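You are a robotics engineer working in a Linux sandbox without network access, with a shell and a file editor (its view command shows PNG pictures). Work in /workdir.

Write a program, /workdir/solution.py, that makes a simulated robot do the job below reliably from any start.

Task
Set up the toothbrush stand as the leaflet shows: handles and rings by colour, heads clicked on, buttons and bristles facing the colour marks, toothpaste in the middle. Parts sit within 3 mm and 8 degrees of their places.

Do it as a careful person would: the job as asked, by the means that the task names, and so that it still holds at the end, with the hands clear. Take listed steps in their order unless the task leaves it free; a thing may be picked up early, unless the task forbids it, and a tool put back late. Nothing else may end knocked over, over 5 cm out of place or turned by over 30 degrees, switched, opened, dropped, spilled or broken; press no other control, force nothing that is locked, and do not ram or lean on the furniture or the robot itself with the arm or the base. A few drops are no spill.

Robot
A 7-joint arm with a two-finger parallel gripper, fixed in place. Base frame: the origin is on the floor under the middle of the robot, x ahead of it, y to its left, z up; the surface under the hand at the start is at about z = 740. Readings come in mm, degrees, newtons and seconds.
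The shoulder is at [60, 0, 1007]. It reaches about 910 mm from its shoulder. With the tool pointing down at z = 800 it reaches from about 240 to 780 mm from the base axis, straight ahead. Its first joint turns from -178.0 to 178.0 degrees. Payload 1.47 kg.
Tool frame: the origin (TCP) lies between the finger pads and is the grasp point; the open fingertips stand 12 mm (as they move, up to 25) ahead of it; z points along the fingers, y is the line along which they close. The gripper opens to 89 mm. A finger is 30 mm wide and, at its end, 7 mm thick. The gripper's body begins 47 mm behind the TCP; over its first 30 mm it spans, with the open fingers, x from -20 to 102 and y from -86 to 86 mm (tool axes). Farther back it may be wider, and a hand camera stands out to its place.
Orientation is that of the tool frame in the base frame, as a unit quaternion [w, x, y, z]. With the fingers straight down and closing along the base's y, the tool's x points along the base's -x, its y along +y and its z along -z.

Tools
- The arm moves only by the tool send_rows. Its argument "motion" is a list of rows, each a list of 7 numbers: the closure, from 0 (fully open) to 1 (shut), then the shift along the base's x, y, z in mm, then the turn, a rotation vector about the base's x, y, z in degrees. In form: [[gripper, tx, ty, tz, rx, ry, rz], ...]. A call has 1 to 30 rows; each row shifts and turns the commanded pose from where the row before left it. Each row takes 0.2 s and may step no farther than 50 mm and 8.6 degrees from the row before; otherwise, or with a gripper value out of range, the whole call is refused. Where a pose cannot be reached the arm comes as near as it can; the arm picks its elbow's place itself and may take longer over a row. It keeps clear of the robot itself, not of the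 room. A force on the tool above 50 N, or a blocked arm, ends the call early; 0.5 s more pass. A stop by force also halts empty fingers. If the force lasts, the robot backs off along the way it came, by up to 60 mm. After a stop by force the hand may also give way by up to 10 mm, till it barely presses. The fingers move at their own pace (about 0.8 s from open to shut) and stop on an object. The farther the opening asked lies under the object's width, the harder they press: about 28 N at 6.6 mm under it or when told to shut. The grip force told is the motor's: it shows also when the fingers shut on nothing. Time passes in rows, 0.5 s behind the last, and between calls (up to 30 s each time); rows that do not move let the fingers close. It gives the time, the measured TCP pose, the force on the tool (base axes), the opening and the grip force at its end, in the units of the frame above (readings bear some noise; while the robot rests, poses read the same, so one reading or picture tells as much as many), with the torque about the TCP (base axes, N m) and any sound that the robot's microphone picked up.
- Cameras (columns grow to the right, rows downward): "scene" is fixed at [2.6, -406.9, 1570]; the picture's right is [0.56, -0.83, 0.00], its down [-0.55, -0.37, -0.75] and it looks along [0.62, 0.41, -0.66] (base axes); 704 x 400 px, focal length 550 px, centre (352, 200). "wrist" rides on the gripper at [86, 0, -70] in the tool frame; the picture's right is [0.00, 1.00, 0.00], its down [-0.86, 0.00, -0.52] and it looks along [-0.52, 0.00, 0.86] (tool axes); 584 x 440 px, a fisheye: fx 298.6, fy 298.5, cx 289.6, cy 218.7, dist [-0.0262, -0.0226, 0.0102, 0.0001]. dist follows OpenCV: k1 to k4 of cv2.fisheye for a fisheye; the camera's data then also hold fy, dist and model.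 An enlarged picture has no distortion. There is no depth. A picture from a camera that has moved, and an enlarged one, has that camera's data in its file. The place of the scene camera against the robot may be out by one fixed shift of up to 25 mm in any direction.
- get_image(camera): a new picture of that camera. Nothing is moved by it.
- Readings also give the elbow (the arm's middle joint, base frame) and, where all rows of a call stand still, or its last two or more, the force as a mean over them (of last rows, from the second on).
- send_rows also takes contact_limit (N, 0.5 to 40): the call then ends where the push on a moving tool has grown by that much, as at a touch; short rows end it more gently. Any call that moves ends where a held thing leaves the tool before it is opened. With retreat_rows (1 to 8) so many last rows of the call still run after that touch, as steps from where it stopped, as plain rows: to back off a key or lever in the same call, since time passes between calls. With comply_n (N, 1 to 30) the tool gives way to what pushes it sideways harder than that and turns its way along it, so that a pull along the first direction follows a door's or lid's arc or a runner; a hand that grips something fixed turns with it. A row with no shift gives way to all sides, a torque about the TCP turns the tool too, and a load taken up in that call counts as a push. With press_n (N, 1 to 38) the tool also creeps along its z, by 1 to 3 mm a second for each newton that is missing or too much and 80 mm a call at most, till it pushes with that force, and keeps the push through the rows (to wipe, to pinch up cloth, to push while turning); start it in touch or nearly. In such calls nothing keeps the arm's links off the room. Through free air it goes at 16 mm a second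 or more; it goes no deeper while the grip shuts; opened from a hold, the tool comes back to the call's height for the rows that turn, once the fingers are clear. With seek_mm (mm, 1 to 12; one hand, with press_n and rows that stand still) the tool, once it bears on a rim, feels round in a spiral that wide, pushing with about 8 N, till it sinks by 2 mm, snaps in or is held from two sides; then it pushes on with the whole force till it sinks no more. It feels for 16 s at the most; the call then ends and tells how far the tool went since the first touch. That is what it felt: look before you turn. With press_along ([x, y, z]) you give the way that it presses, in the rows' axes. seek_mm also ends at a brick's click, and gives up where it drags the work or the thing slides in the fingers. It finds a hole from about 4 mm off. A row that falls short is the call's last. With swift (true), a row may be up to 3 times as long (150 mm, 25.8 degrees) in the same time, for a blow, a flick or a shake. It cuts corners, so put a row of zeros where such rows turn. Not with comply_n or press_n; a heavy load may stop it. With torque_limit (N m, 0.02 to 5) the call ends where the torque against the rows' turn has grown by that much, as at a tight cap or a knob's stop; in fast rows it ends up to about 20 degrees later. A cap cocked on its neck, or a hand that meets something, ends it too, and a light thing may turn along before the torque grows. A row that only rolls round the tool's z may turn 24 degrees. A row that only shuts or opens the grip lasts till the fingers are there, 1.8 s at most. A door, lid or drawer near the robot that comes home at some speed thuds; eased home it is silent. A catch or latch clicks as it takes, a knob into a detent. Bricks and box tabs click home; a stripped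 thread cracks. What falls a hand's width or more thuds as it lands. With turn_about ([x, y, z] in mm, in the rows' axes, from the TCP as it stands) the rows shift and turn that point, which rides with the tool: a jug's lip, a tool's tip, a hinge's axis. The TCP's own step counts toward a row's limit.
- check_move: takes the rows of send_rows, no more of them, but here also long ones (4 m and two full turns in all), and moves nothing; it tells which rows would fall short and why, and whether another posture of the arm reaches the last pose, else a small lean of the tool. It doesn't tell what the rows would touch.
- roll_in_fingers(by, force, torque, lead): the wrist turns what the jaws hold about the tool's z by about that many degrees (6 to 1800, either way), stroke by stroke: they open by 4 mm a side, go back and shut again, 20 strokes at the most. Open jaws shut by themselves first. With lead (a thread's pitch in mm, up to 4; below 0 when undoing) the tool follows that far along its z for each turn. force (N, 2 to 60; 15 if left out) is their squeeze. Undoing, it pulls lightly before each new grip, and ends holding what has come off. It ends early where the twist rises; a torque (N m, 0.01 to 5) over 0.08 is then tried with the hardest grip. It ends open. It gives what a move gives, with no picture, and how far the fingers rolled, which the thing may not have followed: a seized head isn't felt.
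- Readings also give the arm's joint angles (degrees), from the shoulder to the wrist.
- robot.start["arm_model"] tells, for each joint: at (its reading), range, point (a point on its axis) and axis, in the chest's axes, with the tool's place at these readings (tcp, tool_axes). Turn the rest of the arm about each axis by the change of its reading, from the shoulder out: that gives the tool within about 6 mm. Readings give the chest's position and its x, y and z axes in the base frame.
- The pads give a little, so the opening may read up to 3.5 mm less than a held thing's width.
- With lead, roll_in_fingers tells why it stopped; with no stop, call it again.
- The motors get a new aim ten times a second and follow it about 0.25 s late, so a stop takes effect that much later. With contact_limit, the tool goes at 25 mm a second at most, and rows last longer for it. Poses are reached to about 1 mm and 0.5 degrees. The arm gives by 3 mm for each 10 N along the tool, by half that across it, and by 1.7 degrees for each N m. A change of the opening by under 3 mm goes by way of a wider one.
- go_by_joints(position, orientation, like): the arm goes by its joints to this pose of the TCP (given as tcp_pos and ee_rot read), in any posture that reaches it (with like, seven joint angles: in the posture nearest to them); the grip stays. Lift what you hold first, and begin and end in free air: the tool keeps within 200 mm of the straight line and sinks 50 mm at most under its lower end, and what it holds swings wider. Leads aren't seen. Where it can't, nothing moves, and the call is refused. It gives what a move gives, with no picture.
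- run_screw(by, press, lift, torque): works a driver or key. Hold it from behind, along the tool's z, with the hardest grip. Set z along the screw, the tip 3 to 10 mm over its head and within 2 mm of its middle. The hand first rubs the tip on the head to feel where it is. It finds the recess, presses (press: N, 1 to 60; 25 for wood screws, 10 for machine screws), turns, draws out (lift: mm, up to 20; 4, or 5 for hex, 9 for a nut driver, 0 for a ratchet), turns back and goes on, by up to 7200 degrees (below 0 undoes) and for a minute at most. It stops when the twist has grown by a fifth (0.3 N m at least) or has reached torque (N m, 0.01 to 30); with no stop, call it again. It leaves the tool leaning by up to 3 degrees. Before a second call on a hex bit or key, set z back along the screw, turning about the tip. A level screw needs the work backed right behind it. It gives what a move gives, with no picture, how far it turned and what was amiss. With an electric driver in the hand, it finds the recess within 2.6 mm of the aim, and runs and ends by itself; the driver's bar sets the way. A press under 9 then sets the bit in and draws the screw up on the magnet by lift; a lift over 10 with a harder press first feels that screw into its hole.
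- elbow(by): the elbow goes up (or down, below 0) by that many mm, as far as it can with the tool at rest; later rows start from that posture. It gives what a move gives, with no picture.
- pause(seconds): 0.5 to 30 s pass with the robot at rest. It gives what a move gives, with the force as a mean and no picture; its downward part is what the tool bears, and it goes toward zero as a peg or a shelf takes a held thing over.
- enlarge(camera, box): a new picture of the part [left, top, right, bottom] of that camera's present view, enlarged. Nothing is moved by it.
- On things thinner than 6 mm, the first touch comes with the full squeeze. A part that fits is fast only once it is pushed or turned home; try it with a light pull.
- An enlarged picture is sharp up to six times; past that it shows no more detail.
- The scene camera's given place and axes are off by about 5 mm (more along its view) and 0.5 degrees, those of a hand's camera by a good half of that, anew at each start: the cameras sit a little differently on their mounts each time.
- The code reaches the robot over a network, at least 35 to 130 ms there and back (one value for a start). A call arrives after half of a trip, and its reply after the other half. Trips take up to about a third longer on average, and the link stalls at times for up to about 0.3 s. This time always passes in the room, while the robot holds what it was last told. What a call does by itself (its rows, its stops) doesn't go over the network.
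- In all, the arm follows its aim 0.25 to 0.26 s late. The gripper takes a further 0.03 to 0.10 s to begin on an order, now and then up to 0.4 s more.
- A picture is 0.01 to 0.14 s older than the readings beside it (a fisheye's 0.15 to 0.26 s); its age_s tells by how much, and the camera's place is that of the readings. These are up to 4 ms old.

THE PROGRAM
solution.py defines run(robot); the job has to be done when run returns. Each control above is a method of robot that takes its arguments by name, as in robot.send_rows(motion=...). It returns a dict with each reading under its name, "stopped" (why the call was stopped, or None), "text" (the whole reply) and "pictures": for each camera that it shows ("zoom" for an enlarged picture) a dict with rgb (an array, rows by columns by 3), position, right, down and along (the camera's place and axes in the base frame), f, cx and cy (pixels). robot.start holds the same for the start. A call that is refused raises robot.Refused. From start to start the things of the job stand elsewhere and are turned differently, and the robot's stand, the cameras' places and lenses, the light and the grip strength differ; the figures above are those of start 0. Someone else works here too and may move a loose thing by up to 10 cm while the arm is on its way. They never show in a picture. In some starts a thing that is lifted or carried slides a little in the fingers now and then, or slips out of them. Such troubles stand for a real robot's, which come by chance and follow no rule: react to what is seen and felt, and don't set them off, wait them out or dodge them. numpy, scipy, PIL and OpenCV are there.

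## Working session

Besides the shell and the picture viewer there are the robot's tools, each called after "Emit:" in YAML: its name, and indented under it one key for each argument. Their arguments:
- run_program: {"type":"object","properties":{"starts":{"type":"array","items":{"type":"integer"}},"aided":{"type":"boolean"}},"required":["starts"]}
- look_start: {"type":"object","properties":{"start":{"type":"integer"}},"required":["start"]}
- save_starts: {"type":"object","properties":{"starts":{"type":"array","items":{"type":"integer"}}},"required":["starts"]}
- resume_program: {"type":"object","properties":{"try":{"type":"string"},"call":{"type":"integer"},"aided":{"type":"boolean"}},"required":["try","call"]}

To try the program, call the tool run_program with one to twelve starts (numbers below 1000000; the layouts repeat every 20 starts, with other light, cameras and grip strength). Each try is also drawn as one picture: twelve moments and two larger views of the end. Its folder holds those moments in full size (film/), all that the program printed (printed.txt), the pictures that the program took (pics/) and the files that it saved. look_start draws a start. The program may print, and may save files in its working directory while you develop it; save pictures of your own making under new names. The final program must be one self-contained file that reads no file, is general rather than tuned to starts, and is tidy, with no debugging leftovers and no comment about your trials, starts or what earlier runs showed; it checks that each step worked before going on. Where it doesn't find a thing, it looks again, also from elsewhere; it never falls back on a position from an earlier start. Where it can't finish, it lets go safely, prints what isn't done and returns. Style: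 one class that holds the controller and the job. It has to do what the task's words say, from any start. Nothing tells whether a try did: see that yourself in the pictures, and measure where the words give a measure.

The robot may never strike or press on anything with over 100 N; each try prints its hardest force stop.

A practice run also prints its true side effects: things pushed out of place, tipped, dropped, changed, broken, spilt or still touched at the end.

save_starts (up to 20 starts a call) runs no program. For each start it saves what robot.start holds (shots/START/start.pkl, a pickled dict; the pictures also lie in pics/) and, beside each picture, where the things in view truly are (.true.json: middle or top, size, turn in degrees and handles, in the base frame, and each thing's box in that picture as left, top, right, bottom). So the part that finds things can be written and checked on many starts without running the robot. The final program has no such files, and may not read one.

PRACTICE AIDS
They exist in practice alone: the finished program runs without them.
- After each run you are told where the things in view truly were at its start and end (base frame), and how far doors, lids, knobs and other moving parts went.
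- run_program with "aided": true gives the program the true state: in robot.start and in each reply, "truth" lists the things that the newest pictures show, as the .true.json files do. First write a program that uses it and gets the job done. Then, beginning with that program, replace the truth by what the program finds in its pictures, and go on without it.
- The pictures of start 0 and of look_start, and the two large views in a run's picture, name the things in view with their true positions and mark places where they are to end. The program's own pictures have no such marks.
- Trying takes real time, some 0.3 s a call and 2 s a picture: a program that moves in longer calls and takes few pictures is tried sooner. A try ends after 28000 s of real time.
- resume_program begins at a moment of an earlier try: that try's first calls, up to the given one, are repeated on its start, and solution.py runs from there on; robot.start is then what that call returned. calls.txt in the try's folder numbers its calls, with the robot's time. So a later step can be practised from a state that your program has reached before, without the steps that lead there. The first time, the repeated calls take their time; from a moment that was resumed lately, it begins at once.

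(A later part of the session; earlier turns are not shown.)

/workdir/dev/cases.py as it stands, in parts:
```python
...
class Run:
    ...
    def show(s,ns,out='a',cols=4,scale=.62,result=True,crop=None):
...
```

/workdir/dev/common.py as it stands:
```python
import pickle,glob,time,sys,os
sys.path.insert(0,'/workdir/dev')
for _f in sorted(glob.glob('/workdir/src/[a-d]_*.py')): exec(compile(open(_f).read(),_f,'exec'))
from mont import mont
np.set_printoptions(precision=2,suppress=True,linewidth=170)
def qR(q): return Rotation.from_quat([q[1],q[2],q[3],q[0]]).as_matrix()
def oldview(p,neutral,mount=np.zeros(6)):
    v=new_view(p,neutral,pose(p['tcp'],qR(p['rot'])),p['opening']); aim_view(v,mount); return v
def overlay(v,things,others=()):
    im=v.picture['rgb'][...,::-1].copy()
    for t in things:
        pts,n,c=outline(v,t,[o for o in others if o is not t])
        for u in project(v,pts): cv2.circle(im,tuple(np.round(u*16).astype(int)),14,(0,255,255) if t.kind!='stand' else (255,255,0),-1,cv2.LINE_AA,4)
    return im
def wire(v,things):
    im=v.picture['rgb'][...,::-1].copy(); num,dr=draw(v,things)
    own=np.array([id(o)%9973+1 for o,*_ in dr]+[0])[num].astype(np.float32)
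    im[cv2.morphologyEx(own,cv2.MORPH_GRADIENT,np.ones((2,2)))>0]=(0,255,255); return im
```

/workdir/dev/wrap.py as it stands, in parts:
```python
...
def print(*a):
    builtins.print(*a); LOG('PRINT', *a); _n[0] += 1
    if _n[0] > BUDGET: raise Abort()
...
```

```bash
cd /workdir; for s in 1 5; do grep -B16 -A3 -m1 "fell short" runs/014_start$s/log.txt | cut -c1-210; echo; done; grep END runs/014*/log.txt
```

```text
   .292 send_rows16 t549 r565 5 [660.2, -143.8, 780.8] F [0.3, -0.2, 1.0] op 28.4 q [  4  39 -15  99 -16  38  84] 
   .293 send_rows2 t550 r565  [661.2, -143.8, 780.8] F [1.2, 0.8, -0.1] op 28.4 q [  4  39 -15  98 -15  38  84] 
   .294 send_rows2 t551 r566  [662.1, -143.5, 781.0] F [0.8, 0.5, -0.2] op 28.4 q [  4  39 -15  98 -15  38  84] 
   .295 send_rows1 t553 r567  [662.1, -143.4, 781.0] F [0.8, 0.1, 0.0] op 13.7 q [  4  39 -15  98 -15  38  84] 
   .296 send_rows6 t554 r569  [663.3, -142.9, 810.9] F [0.0, -0.4, 0.4] op 13.7 q [  4  36 -15  98 -15  42  83] 
   .297 send_rows15 t560 r577  [774.3, -22.5, 972.8] F [0.8, -0.6, 0.8] op 13.7 q [  8  44  -8  58 -12  67  59] 
M116 head held P71 f615 ok q 0.50 -0.12 moved [-0.6  0.1 -0.2] [-0.7 -0.7 -0.1] faced err [-0.4 -0.5 -0.8] yaw 1 tilt 1/0
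M117 orange handle on stand P71 f615 ok q 0.79 0.06 moved [-0.1 -0.7  0. ] [-0.   0.2  0.1] faced err [-0.7 -1.  -0.3] yaw -0 tilt 0/0
   .299 send_rows3 t562 r581 4 [775.4, -24.1, 964.1] F [0.3, 0.4, -0.2] op 13.7 q [  7  44  -8  58 -11  67  58] 
   .300 send_rows2 t563 r583  [776.8, -21.8, 964.3] F [1.3, 0.3, -0.9] op 13.7 q [  7  45  -8  58 -11  67  58] 
   .301 send_rows2 t564 r584  [776.0, -22.5, 965.2] F [0.1, 0.0, 0.1] op 13.7 q [  7  44  -8  58 -11  67  58] 
   .302 send_rows2 t565 r586  [776.2, -22.6, 965.1] F [0.8, 0.1, 0.1] op 13.7 q [  7  45  -8  56 -11  68  58] 
   .303 send_rows2 t566 r587  [776.5, -21.8, 965.1] F [-0.4, 0.5, 0.1] op 13.7 q [  7  45  -8  56 -11  68  59] 
   .304 send_rows2 t567 r588  [776.3, -21.9, 964.9] F [-0.4, 0.4, 0.0] op 13.7 q [  7  44  -8  58 -11  67  58] 
   .305 send_rows15 t570 r591 4 [775.0, -21.6, 952.1] F [0.7, 0.5, -1.1] op 13.7 q [  8  44  -8  61 -11  64  59] stopped in row 10: the force on the tool changed by as much as was asked; the commanded pose now 
   .306 send_rows22 t575 r598 16 [778.4, -21.7, 942.2] F [-1.6, 0.7, 11.2] op 13.7 q [  8  45  -8  61 -11  63  59]  heard: snap
PRINT Setback: the arm fell short of its aim.
   .307 send_rows20 t581 r611  [548.2, 45.7, 917.9] F [-1.1, 0.6, 1.2] op 13.7 q [ 19   3  -8 125 -24  48  87] stopped in row 15: the force on the tool passed its limit at 53 N (the readings are from after the 
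PRINT Setback: the arm was stopped on its way.
   .308 send_rows9 t584 r615  [554.0, 45.5, 917.7] F [-0.8, -0.5, 0.6] op 13.7 q [ 19   3  -8 125 -24  46  87] stopped in row 4: the force on the tool passed its limit at 69 N (the readings are from after the s

M110 head on rack P69 f1502 ok q 0.80 0.13 moved [-0.1 -0.2 -0. ] [0. 0. 0.] faced err [ 0.2 -0.4 -1. ] yaw 0 tilt 0/0
   .283 send_rows1 t515 r540  [757.9, -126.6, 855.3] F [0.1, 0.2, 0.1] op 28.3 q [ -6  45   0  75 -20  49  60] 
   .284 send_rows16 t519 r542 5 [773.6, -147.7, 779.4] F [1.1, -0.5, -0.2] op 28.3 q [ -9  56   0  68 -21  44  60] 
   .285 send_rows2 t520 r543  [774.6, -148.1, 779.9] F [0.4, 0.0, -0.1] op 28.3 q [ -9  56   0  68 -21  44  60] 
   .286 send_rows1 t521 r544  [774.6, -148.1, 779.9] F [0.0, -0.3, 0.1] op 14.2 q [ -9  56   0  68 -21  44  60] 
   .287 send_rows6 t523 r545  [774.5, -149.6, 810.9] F [0.1, 0.2, -0.5] op 14.2 q [ -9  53   1  68 -20  47  59] 
   .288 send_rows18 t530 r554  [770.5, -11.5, 971.5] F [-0.8, -0.4, -0.5] op 14.2 q [ -7  35  11  75 -15  52  25] 
M112 head held P70 f578 ok q 0.49 0.24 moved [-0.4  0.1  0.1] [-0.3 -1.   0.4] faced err [-0.2  0.3 -1.8] yaw 1 tilt 1/0
M113 orange handle on stand P70 f578 ok q 0.80 0.13 moved [-0.4 -0.1  0. ] [0.  0.3 0. ] faced err [-0.1 -0.9 -0.9] yaw 0 tilt 0/0
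   .290 send_rows3 t532 r558 4 [772.3, -12.0, 964.5] F [0.1, -0.1, 0.1] op 14.2 q [ -7  36  11  73 -15  54  25] 
   .291 send_rows2 t533 r559  [772.6, -11.1, 964.7] F [-1.0, 0.5, 0.7] op 14.2 q [ -7  36  11  73 -15  54  25] 
   .292 send_rows2 t534 r560  [772.9, -10.5, 963.6] F [-0.3, 0.1, 0.0] op 14.2 q [ -7  36  11  73 -15  54  25] 
   .293 send_rows2 t535 r561  [771.9, -10.3, 963.7] F [-0.5, 0.1, 0.9] op 14.2 q [ -7  36  11  73 -15  53  25] 
   .294 send_rows2 t536 r562  [772.6, -11.1, 963.8] F [-0.5, -0.3, 0.1] op 14.2 q [ -7  36  11  73 -15  54  25] 
   .295 send_rows15 t538 r565 4 [772.9, -11.8, 951.6] F [0.3, 1.3, -0.4] op 14.2 q [ -8  37  12  75 -17  52  26] stopped in row 10: the force on the tool changed by as much as was asked; the commanded pose now 
   .296 send_rows22 t544 r572 16 [775.2, -10.9, 941.3] F [-0.3, 0.3, 11.7] op 13.7 q [ -8  38  12  75 -17  50  26]  heard: snap
PRINT Setback: the arm fell short of its aim.
   .297 send_rows19 t551 r588  [590.6, 44.1, 917.7] F [-0.3, 0.2, 1.5] op 13.7 q [  3   8   7 120 -25  44  78] stopped in row 14: the force on the tool passed its limit at 66 N (the readings are from after the 
PRINT Setback: the arm was stopped on its way.
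   .298 send_rows11 t553 r591  [538.0, 137.3, 917.2] F [-1.1, 0.3, 2.1] op 13.7 q [ 10   3  13 125 -26  46  90] stopped in row 6: the force on the tool passed its limit at 57 N (the readings are from after the 

runs/014_start0/log.txt:END real 770 cpu 150 calls 356 pics 84 clock 703
runs/014_start1/log.txt:END real 990 cpu 198 calls 472 pics 142 clock 891
runs/014_start2/log.txt:END real 677 cpu 142 calls 337 pics 85 clock 631
runs/014_start3/log.txt:END real 914 cpu 197 calls 418 pics 125 clock 834
runs/014_start4/log.txt:END real 662 cpu 150 calls 333 pics 99 clock 632
runs/014_start5/log.txt:END real 709 cpu 125 calls 327 pics 77 clock 618
```

```bash
cd /workdir; grep -l snap runs/*/* 2>/dev/null | head -20; grep -h -B3 -A2 snap runs/014_start[0234]/log.txt | cut -c1-170 | sed 's/q \[[^]]*\]//' | head -50; grep -h "passed its limit" runs/014_start1/log.txt | head -1 | cut -c100-600;  grep -h "changed by as much" runs/014_start1/log.txt | head -1 | cut -c100-600
```

```text
runs/011_start0/solution.py
runs/011_start25/solution.py
runs/012_start0/log.txt
runs/012_start0/solution.py
runs/012_start25/log.txt
runs/012_start25/solution.py
runs/013_start0/solution.py
runs/013_start25/solution.py
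runs/014_start0/log.txt
runs/014_start0/solution.py
runs/014_start1/log.txt
runs/014_start1/solution.py
runs/014_start2/log.txt
runs/014_start2/solution.py
runs/014_start3/log.txt
runs/014_start3/solution.py
runs/014_start4/log.txt
runs/014_start4/solution.py
runs/014_start5/log.txt
runs/014_start5/solution.py
M118 orange handle on stand P74 f615 ok q 0.81 -0.02 moved [-0.2 -0.4  0. ] [-0.1  0.2  0. ] faced err [-0.8  0.2 -1.1] yaw 0 tilt 0/0
   .305 send_rows3 t581 r608 4 [777.7, 125.0, 962.5] F [0.0, -0.2, 0.5] op 13.6  
   .306 send_rows15 t584 r611 4 [779.1, 125.6, 950.4] F [0.0, 0.4, -0.8] op 13.6  stopped in row 10: the force on the tool changed by as much as w
   .307 send_rows22 t589 r618 16 [779.8, 126.7, 940.2] F [-1.1, -0.6, 9.1] op 13.6   heard: snap
PRINT Setback: the arm fell short of its aim.
   .308 send_rows21 t598 r640  [546.4, 43.5, 916.6] F [-0.7, 0.3, 1.4] op 13.3  stopped in row 16: the force on the tool passed its limit a
--
   .353 send_rows2 t692 r755  [607.9, 219.7, 962.8] F [1.2, -0.2, 0.2] op 13.3  
   .354 send_rows15 t694 r758 4 [607.6, 220.1, 949.4] F [-0.7, 0.2, -0.8] op 13.3  stopped in row 10: the force on the tool changed by as m
   .355 send_rows21 t699 r765 16 [608.5, 221.0, 943.8] F [-1.2, -0.4, 0.1] op 13.3  stopped in row 21: the force on the tool changed by as 
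   .356 send_rows15 t703 r770 24 [609.5, 221.2, 939.9] F [-1.6, -0.4, 12.9] op 13.3   heard: snap
PRINT Setback: the arm fell short of its aim.
END real 770 cpu 150 calls 356 pics 84 clock 703
--
   .314 send_rows3 t578 r581 4 [729.6, 92.1, 963.0] F [-0.6, -0.8, -0.6] op 14.5  
   .315 send_rows2 t578 r582  [729.5, 92.0, 963.3] F [0.0, -0.1, 0.2] op 14.5  
   .316 send_rows15 t581 r584 4 [729.4, 91.3, 952.0] F [-0.4, 0.1, -1.2] op 14.5  stopped in row 10: the force on the tool changed by as much as w
   .317 send_rows23 t586 r591 16 [730.6, 91.6, 941.9] F [-0.4, 0.5, 13.2] op 14.5   heard: snap
PRINT Setback: the arm fell short of its aim.
   .318 send_rows23 t596 r612  [435.5, 318.0, 918.5] F [-1.4, 0.3, 2.3] op 14.5  stopped in row 18: the force on the tool passed its limit 
--
   .281 send_rows2 t537 r568  [855.5, 85.0, 965.3] F [-0.1, -0.1, 0.3] op 13.7  
   .282 send_rows2 t538 r569  [854.7, 85.6, 965.6] F [-1.2, 0.5, -0.2] op 13.7  
   .283 send_rows15 t541 r572 4 [854.2, 86.1, 953.5] F [0.2, -0.1, -1.0] op 13.7  stopped in row 10: the force on the tool changed by as mu
   .284 send_rows22 t546 r578 16 [855.8, 86.7, 943.8] F [-0.9, 0.2, 11.0] op 13.7   heard: snap
PRINT Setback: the arm fell short of its aim.
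   .285 send_rows21 t553 r594  [559.5, 135.4, 918.4] F [0.4, -0.4, 1.5] op 13.1  stopped in row 16: the force on the tool passed its limit 
--
   .330 send_rows2 t624 r653  [773.5, -94.3, 964.5] F [0.3, 0.5, -0.4] op 14.0  
   .331 send_rows2 t625 r654  [773.5, -93.6, 963.4] F [-0.6, 0.5, -0.8] op 14.0  
   .332 send_rows15 t627 r656 4 [773.8, -93.8, 951.3] F [-1.2, -0.5, -1.4] op 14.0  stopped in row 9: the force on the tool changed by as m
   .333 send_rows22 t632 r662 16 [774.8, -93.8, 940.5] F [-1.8, -0.4, 9.4] op 13.5   heard: snap
PRINT Setback: the arm fell short of its aim.
END real 662 cpu 150 calls 333 pics 99 clock 632
24  48  87] stopped in row 15: the force on the tool passed its limit at 53 N (the readings are from after the stop); the commanded pose is now the measured one
-11  42   8] stopped in row 21: the force on the tool changed by as much as was asked; the commanded pose now lies on the row's line, as far along as the tool got
```

```bash
cd /workdir; grep -h -o "stopped in row.*\|fell short.*\|could not.*" runs/*/log.txt runs/*/printed.txt 2>/dev/null | sed 's/[0-9][0-9.]*/N/g' | sort | uniq -c | sort -rn | cut -c1-330 | head; grep -v '^   \.' runs/014_start4/log.txt | cut -c1-170 | sed -n '14,50p'
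```

```text
    115 stopped in row N: the force on the tool changed by as much as was asked; the commanded pose now lies on the row's line, as far along as the tool got
     28 fell short of its aim.
     15 stopped in row N: the force on the tool passed its limit at N N (the readings are from after the stop); the commanded pose is now the measured one
      4 stopped in row N: the force on the tool changed by as much as was asked; the commanded pose now lies on the row's line, as far along as the tool got []
      2 stopped in row N: the held thing left the tool; the commanded pose is now the measured one heard: thud
      1 stopped in row N: the held thing left the tool; the commanded pose is now the measured one
CAL [2.27, 1.53, 4.42, -0.05, 0.04, -0.1] table 739.40 ('red', 'teal', 'purple', 'orange') (np.float64(0.9083671198853162), 0) [651.9 -53.4 739.4] -18.1 err [ 0.9  0.6 -0
M21 rack  P20 f969 ok q 0.84 0.62 moved [-1.5 -4.4 -0. ] [-0.   0.   0.1]  err [ 0.2  1.  -6.6] yaw -0 tilt 0/0
M23 orange handle  P21 f1185 ok q 0.90 0.66 moved [-0.4 -2.2 -0. ] [-0.  -0.  -5.5] faced err [ 0.2  0.4 -0.9] yaw 1 tilt 0/0
FIT orange handle [277.5  22.    0.   39.3]
G 55 [] stand 0.22/0.9 red handle 0.60/0.9 purple handle 0.51/0.9 orange handle 0.67/0.9 paste 0.37/0.5
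PLAN orange handle to stand lean 18 cost 0.3 [773.  -93.1 761.4]
M25 orange handle  P23 f1416 ok q 0.93 0.40 moved [ 0.2 -0.1  0. ] [ 0.  0. -0.] faced err [ 0.4  0.3 -0.9] yaw 1 tilt 0/0
M27 orange handle held P24 f590 ok q 0.57 0.35 moved [-0.6  0.5  0.4] [-0.2  0.3 -0.1] faced err [ 0.6 -0.1 -0.5] yaw 1 tilt 1/1
M29 orange handle on stand P25 f964 ok q 0.89 0.66 moved [0.1 0.9 0. ] [ 0.3 -0.2 -0.3] faced err [ 0.6  0.3 -0.8] yaw 1 tilt 0/0
FIT orange handle [1.1 0.1 0.2 0.3]
M31 purple handle  P26 f1186 ok q 0.91 0.71 moved [-0.5 -2.9 -0. ] [ 0.  -0.  -2.3]  err [ 0.1  1.1 -0.9] yaw -2 tilt 0/0
M33 purple handle  P27 f1194 ok q 0.84 0.78 moved [-0.4 -0.1  0.2] [0.  0.  1.9]  err [-0.3  1.  -0.7] yaw 0 tilt 0/0
M35 purple handle  P28 f1181 ok q 0.84 0.81 moved [-0.  -0.1  0.3] [ 0.  -0.  -0.4] faced err [-0.3  0.9 -0.5] yaw -0 tilt 0/0
FIT purple handle [299.8  21.6   0.  120.9]
G 83 [] stand 0.03/0.9 red handle 0.56/0.9 teal handle 0.58/0.9 purple handle 0.78/0.9
PLAN purple handle to table lean 30 cost 6.5 [475.7 240.  739.4]
M37 purple handle  P30 f1654 ok q 0.85 0.67 moved [ 0.3  0.  -0.4] [-0.  0. -0.] faced err [-0.   0.9 -0.9] yaw -0 tilt 0/0
PRINT Setback: the purple handle slipped out of the fingers.
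M39 teal handle  P31 f1182 ok q 0.90 0.71 moved [-2.3 -1.7 -0. ] [ 0.  -0.   2.4]  err [-0.5  0.8 -0.9] yaw 1 tilt 0/0
M41 teal handle  P32 f1176 ok q 0.85 0.76 moved [-0.1  0.1  0.1] [ 0. -0. 11.]  err [-0.6  0.8 -0.8] yaw 12 tilt 0/0
M43 teal handle  P33 f1231 ok q 0.88 0.81 moved [-0.  -0.1  0.1] [ -0.    0.  -10.7] faced err [-0.6  0.9 -0.8] yaw 1 tilt 0/0
FIT teal handle [143.1  21.9   0.  109.7]
G 109 [] stand 0.26/0.9 red handle 0.57/0.9 teal handle 0.72/0.9 paste 0.57/0.9
PLAN teal handle to stand lean 18 cost 1.0 [589.4 -33.  761.4]
M45 teal handle  P35 f1416 ok q 0.93 0.62 moved [ 0.5 -0.4 -0.1] [ 0.  0. -0.] faced err [-0.   0.4 -0.9] yaw 1 tilt 0/0
M47 teal handle held P36 f593 ok q 0.48 0.33 moved [ 0.8 -0.3 -4.9] [-0.8  0.1  0.2] faced err [1.5 0.9 3.4] yaw 5 tilt 1/0
M49 teal handle on stand P37 f954 ok q 0.89 0.70 moved [-1.3  0.8 -3.9] [ 0.3 -0.1 -6.4] faced err [ 0.1  0.4 -0.8] yaw -1 tilt 0/0
FIT teal handle [1.7 0.1 0.2 6.1]
G 132 [] stand 0.12/0.9 red handle 0.69/0.9 paste 0.56/0.8
PLAN teal handle to stand lean 18 cost 0.4 [589.4 -33.  761.4]
M51 teal handle on stand P39 f1428 ok q 0.92 0.59 moved [ 0.4 -0.4 -0. ] [-0.3  0.1  0.1] faced err [ 0.7  0.3 -0.9] yaw -1 tilt 0/0
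M53 teal handle held P40 f590 ok q 0.60 0.36 moved [0.5 0.1 0.6] [-0.3 -0.3  0.2] faced err [ 1.  -0.3 -0.6] yaw -0 tilt 0/1
M55 teal handle on stand P41 f951 ok q 0.89 0.72 moved [-0.5  0.  -0.5] [0.2 0.2 0.1] faced err [ 0.8  0.2 -0.8] yaw -0 tilt 0/0
FIT teal handle [0.7 0.1 0.2 0. ]
M57 red handle  P42 f1175 ok q 0.90 0.66 moved [-0.3 -2.4 -0. ] [ -0.   -0.  116.7] faced err [ 0.3  0.1 -0.9] yaw 1 tilt 0/0
FIT red handle [231.4  22.    0.   37.3]
G 153 [] stand 0.36/0.7 red handle 0.70/0.9 rack 0.60/0.5
```

```bash
cd /workdir; grep -h -B4 -A1 "left the tool" runs/01[34]*/log.txt | cut -c1-150 | sed 's/q \[[^]]*\]//'; grep -v '^   \.' runs/014_start4/log.txt | cut -c1-150 | grep -A14 "teal ring slipped"; grep -v '^   \.' runs/014_start4/log.txt | cut -c1-150 | grep -B12 -m1 "can't be"
```

```text
   .182 send_rows2 t337 r298  [570.4, 414.0, 869.0] F [0.2, -0.9, 0.0] op 40.5  
   .183 send_rows2 t338 r299  [571.2, 414.4, 868.5] F [0.7, 0.8, 0.0] op 40.5  
   .184 send_rows1 t339 r300  [571.1, 414.2, 868.1] F [0.5, -0.5, -0.4] op 22.4  
   .185 send_rows3 t340 r300  [571.3, 414.5, 881.0] F [-0.2, 0.3, -0.9] op 22.4  
   .186 send_rows10 t345 r304  [593.1, 328.9, 956.3] F [0.5, 1.0, 0.1] op 0.0  stopped in row 10: the held thing left the tool
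   .187 pause0 t347 r306  [592.0, 331.2, 956.5] F [0.5, -0.4, -0.1] op 0.0  
--
   .89 send_rows2 t184 r235  [840.0, 196.6, 867.8] F [0.9, 0.2, 0.3] op 41.0  
   .90 send_rows1 t185 r235  [840.0, 196.6, 867.9] F [-0.6, -0.1, 0.2] op 25.4  
   .91 send_rows3 t186 r236  [840.1, 196.2, 880.0] F [-0.7, -0.7, -0.8] op 25.4  
   .92 send_rows15 t192 r243  [682.2, 214.5, 907.1] F [0.0, -0.4, -0.5] op 25.4  
   .93 send_rows17 t194 r244  [611.0, 223.3, 908.9] F [0.6, 0.9, 0.7] op 0.0  stopped in row 7: the held thing left the
   .94 pause0 t197 r246  [610.5, 224.3, 908.4] F [-0.6, 0.7, 0.7] op 0.0  
--
   .221 send_rows2 t441 r474  [735.3, -317.8, 769.8] F [0.4, 0.8, 0.0] op 33.3  
   .222 send_rows2 t442 r475  [736.4, -318.3, 769.6] F [-1.0, 0.1, 0.4] op 33.3  
   .223 send_rows1 t443 r476  [736.4, -318.3, 769.6] F [-0.5, -0.4, -0.4] op 19.3  
   .224 send_rows3 t444 r476  [736.3, -317.5, 780.3] F [-1.1, 0.0, 0.1] op 19.3  
   .225 send_rows18 t448 r481  [626.2, -80.0, 1009.3] F [1.0, 1.8, 1.7] op 0.0  stopped in row 14: the held thing left 
   .226 pause0 t451 r482  [626.2, -83.9, 1008.8] F [0.3, 0.6, -0.8] op 0.0  
PRINT Setback: the teal ring slipped out of the fingers.
M92 red ring  P66 f1823 ok q 0.86 0.75 moved [-1.9 -0.2 -0. ] [ 0.  0. -0.]  err [ 1.1  0.7 -0.1] yaw 0 tilt 0/0
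FIT red ring [410.2 161.3   0.1   0. ]
G 231 [] stand 0.33/0.9 paste 0.65/0.9 rack 0.68/0.7
PLAN red ring to red handle lean 15 cost 1.3 [530.2 -13.8 901.5]
M94 red ring  P68 f1823 ok q 0.88 0.70 moved [-0.  -0.4 -0. ] [-0. -0. -0.]  err [ 1.1  0.3 -0.1] yaw 0 tilt 0/0
M96 red ring held P69 f1298 ok q 0.63 0.57 moved [ 1.   0.6 -0.6] [ 0.  -0.2 -0. ]  err [ 1.1  0.3 -0.4] yaw 0 tilt 0/1
M97 red handle on stand P69 f1298 ok q 0.93 0.59 moved [ 0.2 -1.  -0. ] [-0.2  0.  -0.2] faced err [ 1.2 -0.2 -0.9] yaw -1 tilt 0/0
M99 red handle on stand P70 f1823 ok q 0.82 0.19 moved [-0.4  0.5 -0. ] [ 0.1  0.  -0.1] faced err [ 0.9 -0.8 -0.9] yaw -1 tilt 0/0
M100 red ring on handle P70 f1823 ok q 0.87 0.75 moved [-0.  -0.2  1. ] [ 0.2  0.1 -0. ]  err [0.6 0.3 0.5] yaw 0 tilt 0/0
FIT red ring [0.8 0.5 0.1 0. ]
S101 teal ring -1.00 False ?
S102 teal ring 0.70 [ 681.2 -242.7  749.4] err [ 0.8  0.8 -0.6] yaw 0 tilt 90/90
M104 teal ring  P85 f1823 ok q 0.89 0.74 moved [-0.2  0.1 -0. ] [ 0.1 -0.  -5.1]  err [ 1.1  0.8 -0.6] yaw 0 tilt 90/90
M106 teal ring  P86 f1821 ok q 0.85 0.72 moved [-0.2  0.1  0.5] [ 0.6 -0.1  0.1]  err [ 0.9  1.  -0.1] yaw 0 tilt 89/90
G 153 [] stand 0.36/0.7 red handle 0.70/0.9 rack 0.60/0.5
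PLAN red handle to stand lean 18 cost 0.6 [530.8 -13.8 761.4]
M59 red handle  P44 f1422 ok q 0.94 0.59 moved [0.1 0.  0. ] [-0.  0. -0.] faced err [ 0.4  0.2 -0.9] yaw 1 tilt 0/0
M61 red handle held P45 f590 ok q 0.56 0.42 moved [ 0.4 -0.5  0.6] [-0.4 -0.   0.1] faced err [ 0.2  0.5 -0.7] yaw 0 tilt 0/0
M63 red handle on stand P46 f956 ok q 0.90 0.71 moved [-0.9 -0.1 -0.1] [ 0.  -0.  -1.1] faced err [ 1.   0.5 -0.8] yaw -1 tilt 0/0
FIT red handle [0.5 0.1 0.1 1.4]
S64 purple handle 0.78 [670.4 205.8 752.9] err [-0.6 -3.6  1.5] yaw -1 tilt 90/91
M66 purple handle  P49 f915 ok q 0.94 0.72 moved [2.  3.3 3.5] [1.7 6.4 0.6] faced err [0.7 0.2 1.6] yaw 1 tilt 92/91
M68 purple handle  P50 f978 ok q 0.93 0.75 moved [ 0.1 -0.2 -0.6] [ 0.1 -0.7  0.1] faced err [0.6 0.1 1.7] yaw 1 tilt 92/91
FIT purple handle [285.9   5.7  91.8  15.1]
G 179 [] stand 0.15/0.4 purple handle 0.68/0.9
PLAN purple handle NONE
PRINT Setback: the purple handle can't be gripped where it is.
```

```bash
cd /workdir; grep -h "^M.* held" runs/014_start*/log.txt | awk '{$1="";print}' | sed 's/P[0-9]* f[0-9]*//' | cut -c1-140 | sort | awk 'NR%2==0' | head -40; grep -v '^   \.' runs/014_start2/log.txt | cut -c1-150 | grep -B4 -A9 "no longer" | head -16
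```

```text
 head held  FAIL q 0.00 0.00 moved [0. 0. 0.] [0. 0. 0.] err [ 98.8 156.2 658.7] yaw -50 tilt 30/90
 head held  FAIL q 0.00 0.00 moved [0. 0. 0.] [0. 0. 0.] faced err [ -2.2 -12.9 12.8] yaw -5 tilt 13/6
 head held  FAIL q 0.00 0.00 moved [0. 0. 0.] [0. 0. 0.] faced err [-151.9 -101.9 567.9] yaw -125 tilt 44/92
 head held  FAIL q 0.01 -0.62 moved [0. 0. 0.] [0. 0. 0.] err [164.7 258.5 37.3] yaw -60 tilt 0/90
 head held  FAIL q 0.01 -0.75 moved [0. 0. 0.] [0. 0. 0.] faced err [-188.9 -8.8 -1.2] yaw 118 tilt 0/0
 head held  FAIL q 0.19 0.25 moved [0. 0. 0.] [0. 0. 0.] faced err [ 1.7 -4.2 -4.3] yaw -4 tilt 35/24
 head held  FAIL q 0.28 0.09 moved [0. 0. 0.] [0. 0. 0.] err [-0.5 -1.2 -3.5] yaw 2 tilt 2/2
 head held  ok q 0.27 -0.04 moved [-3.8 1.2 1.8] [ 17. 59.3 -82.8] err [-5.6 -5.9 -3.9] yaw -104 tilt 38/24
 head held  ok q 0.31 0.03 moved [-1. -0.4 0.6] [0.3 1.3 1.4] faced err [ 1.1 -0.6 -2.6] yaw 4 tilt 1/3
 head held  ok q 0.32 0.29 moved [ 0.4 6.5 -10. ] [ -2.8 16.9 -25.5] faced err [0.8 0.6 5. ] yaw -39 tilt 34/39
 head held  ok q 0.39 0.24 moved [-1.6 -7.3 -6.3] [-0.7 0.1 -2.5] err [-0.7 -0.4 7.7] yaw -8 tilt 37/40
 head held  ok q 0.49 0.02 moved [ 0.3 -0.3 -0.1] [-0.3 -0.4 -0.9] faced err [-0. 0.6 -1.2] yaw 1 tilt 0/1
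 head held  ok q 0.50 -0.12 moved [-0.6 0.1 -0.2] [-0.7 -0.7 -0.1] faced err [-0.4 -0.5 -0.8] yaw 1 tilt 1/0
 head held  ok q 0.53 -0.15 moved [-0.7 -0.4 0.2] [-0.4 -0.2 0.2] faced err [ 0.3 -0.8 -1.3] yaw 1 tilt 1/0
 head held  ok q 0.55 0.18 moved [ 0.2 -0.1 -0.7] [-0.2 0.2 -0.3] faced err [-0.2 -0.7 0.2] yaw -1 tilt 0/1
 head held  ok q 0.57 0.04 moved [0.3 0.5 0.6] [-0.6 -0.6 -0.9] faced err [-1.8 0.6 -2. ] yaw -0 tilt 1/0
 head held  ok q 0.57 0.47 moved [-0.3 1. 3.6] [ 7.1 -25.5 -32. ] err [ 1.4 0.6 -0.3] yaw -24 tilt 43/42
 head held  ok q 0.63 0.40 moved [-0.9 0.7 1.4] [ 2. 4.6 -5.7] faced err [-1.5 1.2 -2.9] yaw -7 tilt 38/36
 orange handle held  ok q 0.57 0.35 moved [-0.6 0.5 0.4] [-0.2 0.3 -0.1] faced err [ 0.6 -0.1 -0.5] yaw 1 tilt 1/1
 orange handle held  ok q 0.59 0.34 moved [-0.8 -0.1 0.1] [ 0.2 0.4 -0.1] faced err [-0.8 -0.4 0.3] yaw 0 tilt 0/0
 orange handle held  ok q 0.61 0.47 moved [-0.6 0.2 -0.5] [ 0.1 -0. -0.6] faced err [-0.1 -0.8 -1.4] yaw -1 tilt 0/0
 orange ring held  ok q 0.46 0.29 moved [ 0. 0.3 -0.7] [-0. -0.1 -0. ] err [ 0. -0.3 -1.7] yaw 0 tilt 0/0
 orange ring held  ok q 0.49 0.34 moved [ 0.4 0. -2.1] [ 0. -0.1 0. ] err [-1. -1.1 -1. ] yaw 0 tilt 0/1
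 orange ring held  ok q 0.51 0.22 moved [-0.2 -0.3 -0.5] [ 0.1 -0.1 0. ] err [-0.7 -0.2 -1.3] yaw 0 tilt 0/1
 purple handle held  ok q 0.59 0.32 moved [-0.7 -1.8 1.4] [-0.4 -0.3 -0.1] faced err [-0.1 -0.7 0.6] yaw -1 tilt 1/0
 purple handle held  ok q 0.60 0.36 moved [-0.9 0.6 0.9] [ 0.1 0.5 -0.1] faced err [-1.1 0.3 -0.7] yaw -1 tilt 0/0
 purple handle held  ok q 0.61 0.38 moved [-0.8 -0.3 1. ] [-0.4 0.7 0.2] faced err [-0.5 -0.3 -0.7] yaw -0 tilt 1/1
 purple ring held  ok q 0.43 0.45 moved [ 0.4 -0.3 -1. ] [ 0. -0.1 0. ] err [-0.5 -0.7 -1.9] yaw 0 tilt 0/0
 purple ring held  ok q 0.56 0.55 moved [ 0.3 -0.8 -0.2] [-0. -0.2 -0. ] err [ 0.8 -1. -0.8] yaw 0 tilt 0/0
 purple ring held  ok q 0.58 0.50 moved [ 0.1 -0.7 -0.8] [-0. -0.1 0. ] err [-0.6 -1.1 -0.4] yaw 0 tilt 1/0
 red handle held  ok q 0.55 0.37 moved [ 0.7 -0.1 -1.9] [-0. -0.1 -0.1] faced err [-0.4 -0.6 -2. ] yaw -1 tilt 0/0
 red handle held  ok q 0.57 0.47 moved [ 0.5 1.2 -0.3] [-0. -0.5 0.2] faced err [-1.6 -0.4 -1.5] yaw -2 tilt 0/1
 red handle held  ok q 0.63 0.50 moved [-0.3 1.5 0.3] [ 0.4 0.4 -0.2] faced err [-0.2 -0.5 -0.8] yaw 0 tilt 0/0
 red ring held  ok q 0.63 0.51 moved [-0.2 -0.1 -0.4] [ 0.1 -0. 0. ] err [-0.7 -1.1 -1.3] yaw 0 tilt 0/0
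 red ring held  ok q 0.66 0.53 moved [-0.3 0.1 -0.3] [ 0.1 0. -0. ] err [-0.7 -0.7 -1.4] yaw 0 tilt 0/0
 red ring held  ok q 0.75 0.56 moved [-0.5 0.3 -0.1] [-0.1 0. -0. ] err [ 0.1 -0.1 -1.4] yaw 0 tilt 0/0
 red ring held  ok q 0.80 0.68 moved [-0. -0.3 -0.6] [-0. -0.1 -0. ] err [-0.5 -0.4 -1.1] yaw 0 tilt 0/0
 teal handle held  ok q 0.48 0.33 moved [ 0.8 -0.3 -4.9] [-0.8 0.1 0.2] faced err [1.5 0.9 3.4] yaw 5 tilt 1/0
 teal handle held  ok q 0.60 0.36 moved [0.5 0.1 0.6] [-0.3 -0.3 0.2] faced err [ 1. -0.3 -0.6] yaw -0 tilt 0/1
 teal handle held  ok q 0.62 0.23 moved [ 0.6 -0.6 -0.4] [-0.4 -0.3 0.2] faced err [-0.5 0.7 -0.2] yaw 1 tilt 1/1
FIT teal ring [136.1 161.5   0.3   0. ]
G 228 [] leaflet 0.23/0.4 stand 0.54/0.8 paste 0.64/0.8 rack 0.62/0.6
PLAN teal ring to teal handle lean 15 cost 1.7 [536.4  99.4 901.3]
M83 teal ring  P56 f1826 FAIL q 0.00 -0.82 moved [0. 0. 0.] [0. 0. 0.]  err [ 48.8 -33.6  -0.3] yaw 0 tilt 0/0
PRINT Setback: the teal ring is no longer where it was.
M85 red ring  P57 f1821 ok q 0.82 0.77 moved [ 1.6 -0.4 -0. ] [ 0.  0. -0.]  err [ 0.2  0.1 -0.3] yaw 0 tilt 0/0
FIT red ring [369.9 161.6   0.1   0. ]
G 238 [] stand 0.27/0.8 paste 0.70/0.9 rack 0.64/0.8
PLAN red ring to red handle lean 15 cost 1.5 [472.9 102.1 901.3]
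M87 red ring  P59 f1826 ok q 0.93 0.73 moved [ 0.2 -0.3 -0. ] [-0. -0. -0.]  err [ 0.3 -0.1 -0.3] yaw 0 tilt 0/0
M89 red ring held P60 f1322 ok q 0.75 0.56 moved [-0.5  0.3 -0.1] [-0.1  0.  -0. ]  err [ 0.1 -0.1 -1.4] yaw 0 tilt 0/0
M90 red handle on stand P60 f1322 ok q 0.91 0.55 moved [ 0.5 -0.8 -0. ] [-0.2 -0.  -0.2] faced err [ 0.4 -2.1 -1. ] yaw -1 tilt 0/0
M92 red handle on stand P61 f1823 ok q 0.82 0.30 moved [-0.5  1.1 -0. ] [0.3 0.1 0. ] faced err [ 0.1 -0.5 -1. ] yaw -1 tilt 0/0
M93 red ring on handle P61 f1823 ok q 0.91 0.73 moved [-0.4  0.2 -0.2] [-0.2  0.2  0. ]  err [-0.4 -0.3 -0.6] yaw 0 tilt 0/0
--
FIT purple head [234.1  68.7  13.1 108.7]
```

```bash
cd /workdir; export OMP_NUM_THREADS=1 OPENBLAS_NUM_THREADS=1; for s in 0 4; do grep -v '^   \.' runs/014_start$s/log.txt | cut -c1-150 | tail -6 | head -4; done; python - <<'EOF'
exec(open('/workdir/dev/cases.py').read())
R=Run('014_start4'); ns=[n for n,c in enumerate(R.C) if c['what']=='measure' and c['held']]
print(ns); R.show([47,ns[-1]],scale=1,cols=2)
EOF
```

```text
PLAN head to teal handle lean 20 cost 1.3 [607.6 219.7 910.6]
M131 head on rack P82 f1593 ok q 0.85 0.08 moved [-0.5  0.  -0.1] [-0.  0.  0.] faced err [-0.8  0.7 -1.1] yaw -0 tilt 0/0
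M133 head held P83 f610 ok q 0.31 0.03 moved [-1.  -0.4  0.6] [0.3 1.3 1.4] faced err [ 1.1 -0.6 -2.6] yaw 4 tilt 1/3
M134 teal handle on stand P83 f610 ok q 0.80 -0.01 moved [-0.8 -0.5 -0. ] [-0.2  0.4  0.1] faced err [-0.9 -0.1 -1.1] yaw -0 tilt 0/0
PLAN head to orange handle lean 20 cost 1.2 [773.5 -93.9 910.9]
M126 head on rack P97 f1654 ok q 0.85 0.16 moved [-0.5 -0.5 -0. ] [ 0.   0.1 -0.2] faced err [ 0.4  0.2 -0.9] yaw -0 tilt 0/0
M128 head held P98 f623 ok q 0.49 0.02 moved [ 0.3 -0.3 -0.1] [-0.3 -0.4 -0.9] faced err [-0.   0.6 -1.2] yaw 1 tilt 0/1
M129 orange handle on stand P98 f623 ok q 0.85 -0.13 moved [-0.2 -0.   0. ] [0.  0.2 0.1] faced err [ 0.5 -0.7 -0.8] yaw 0 tilt 0/0
[27, 47, 53, 61, 82, 96, 110, 128]
```

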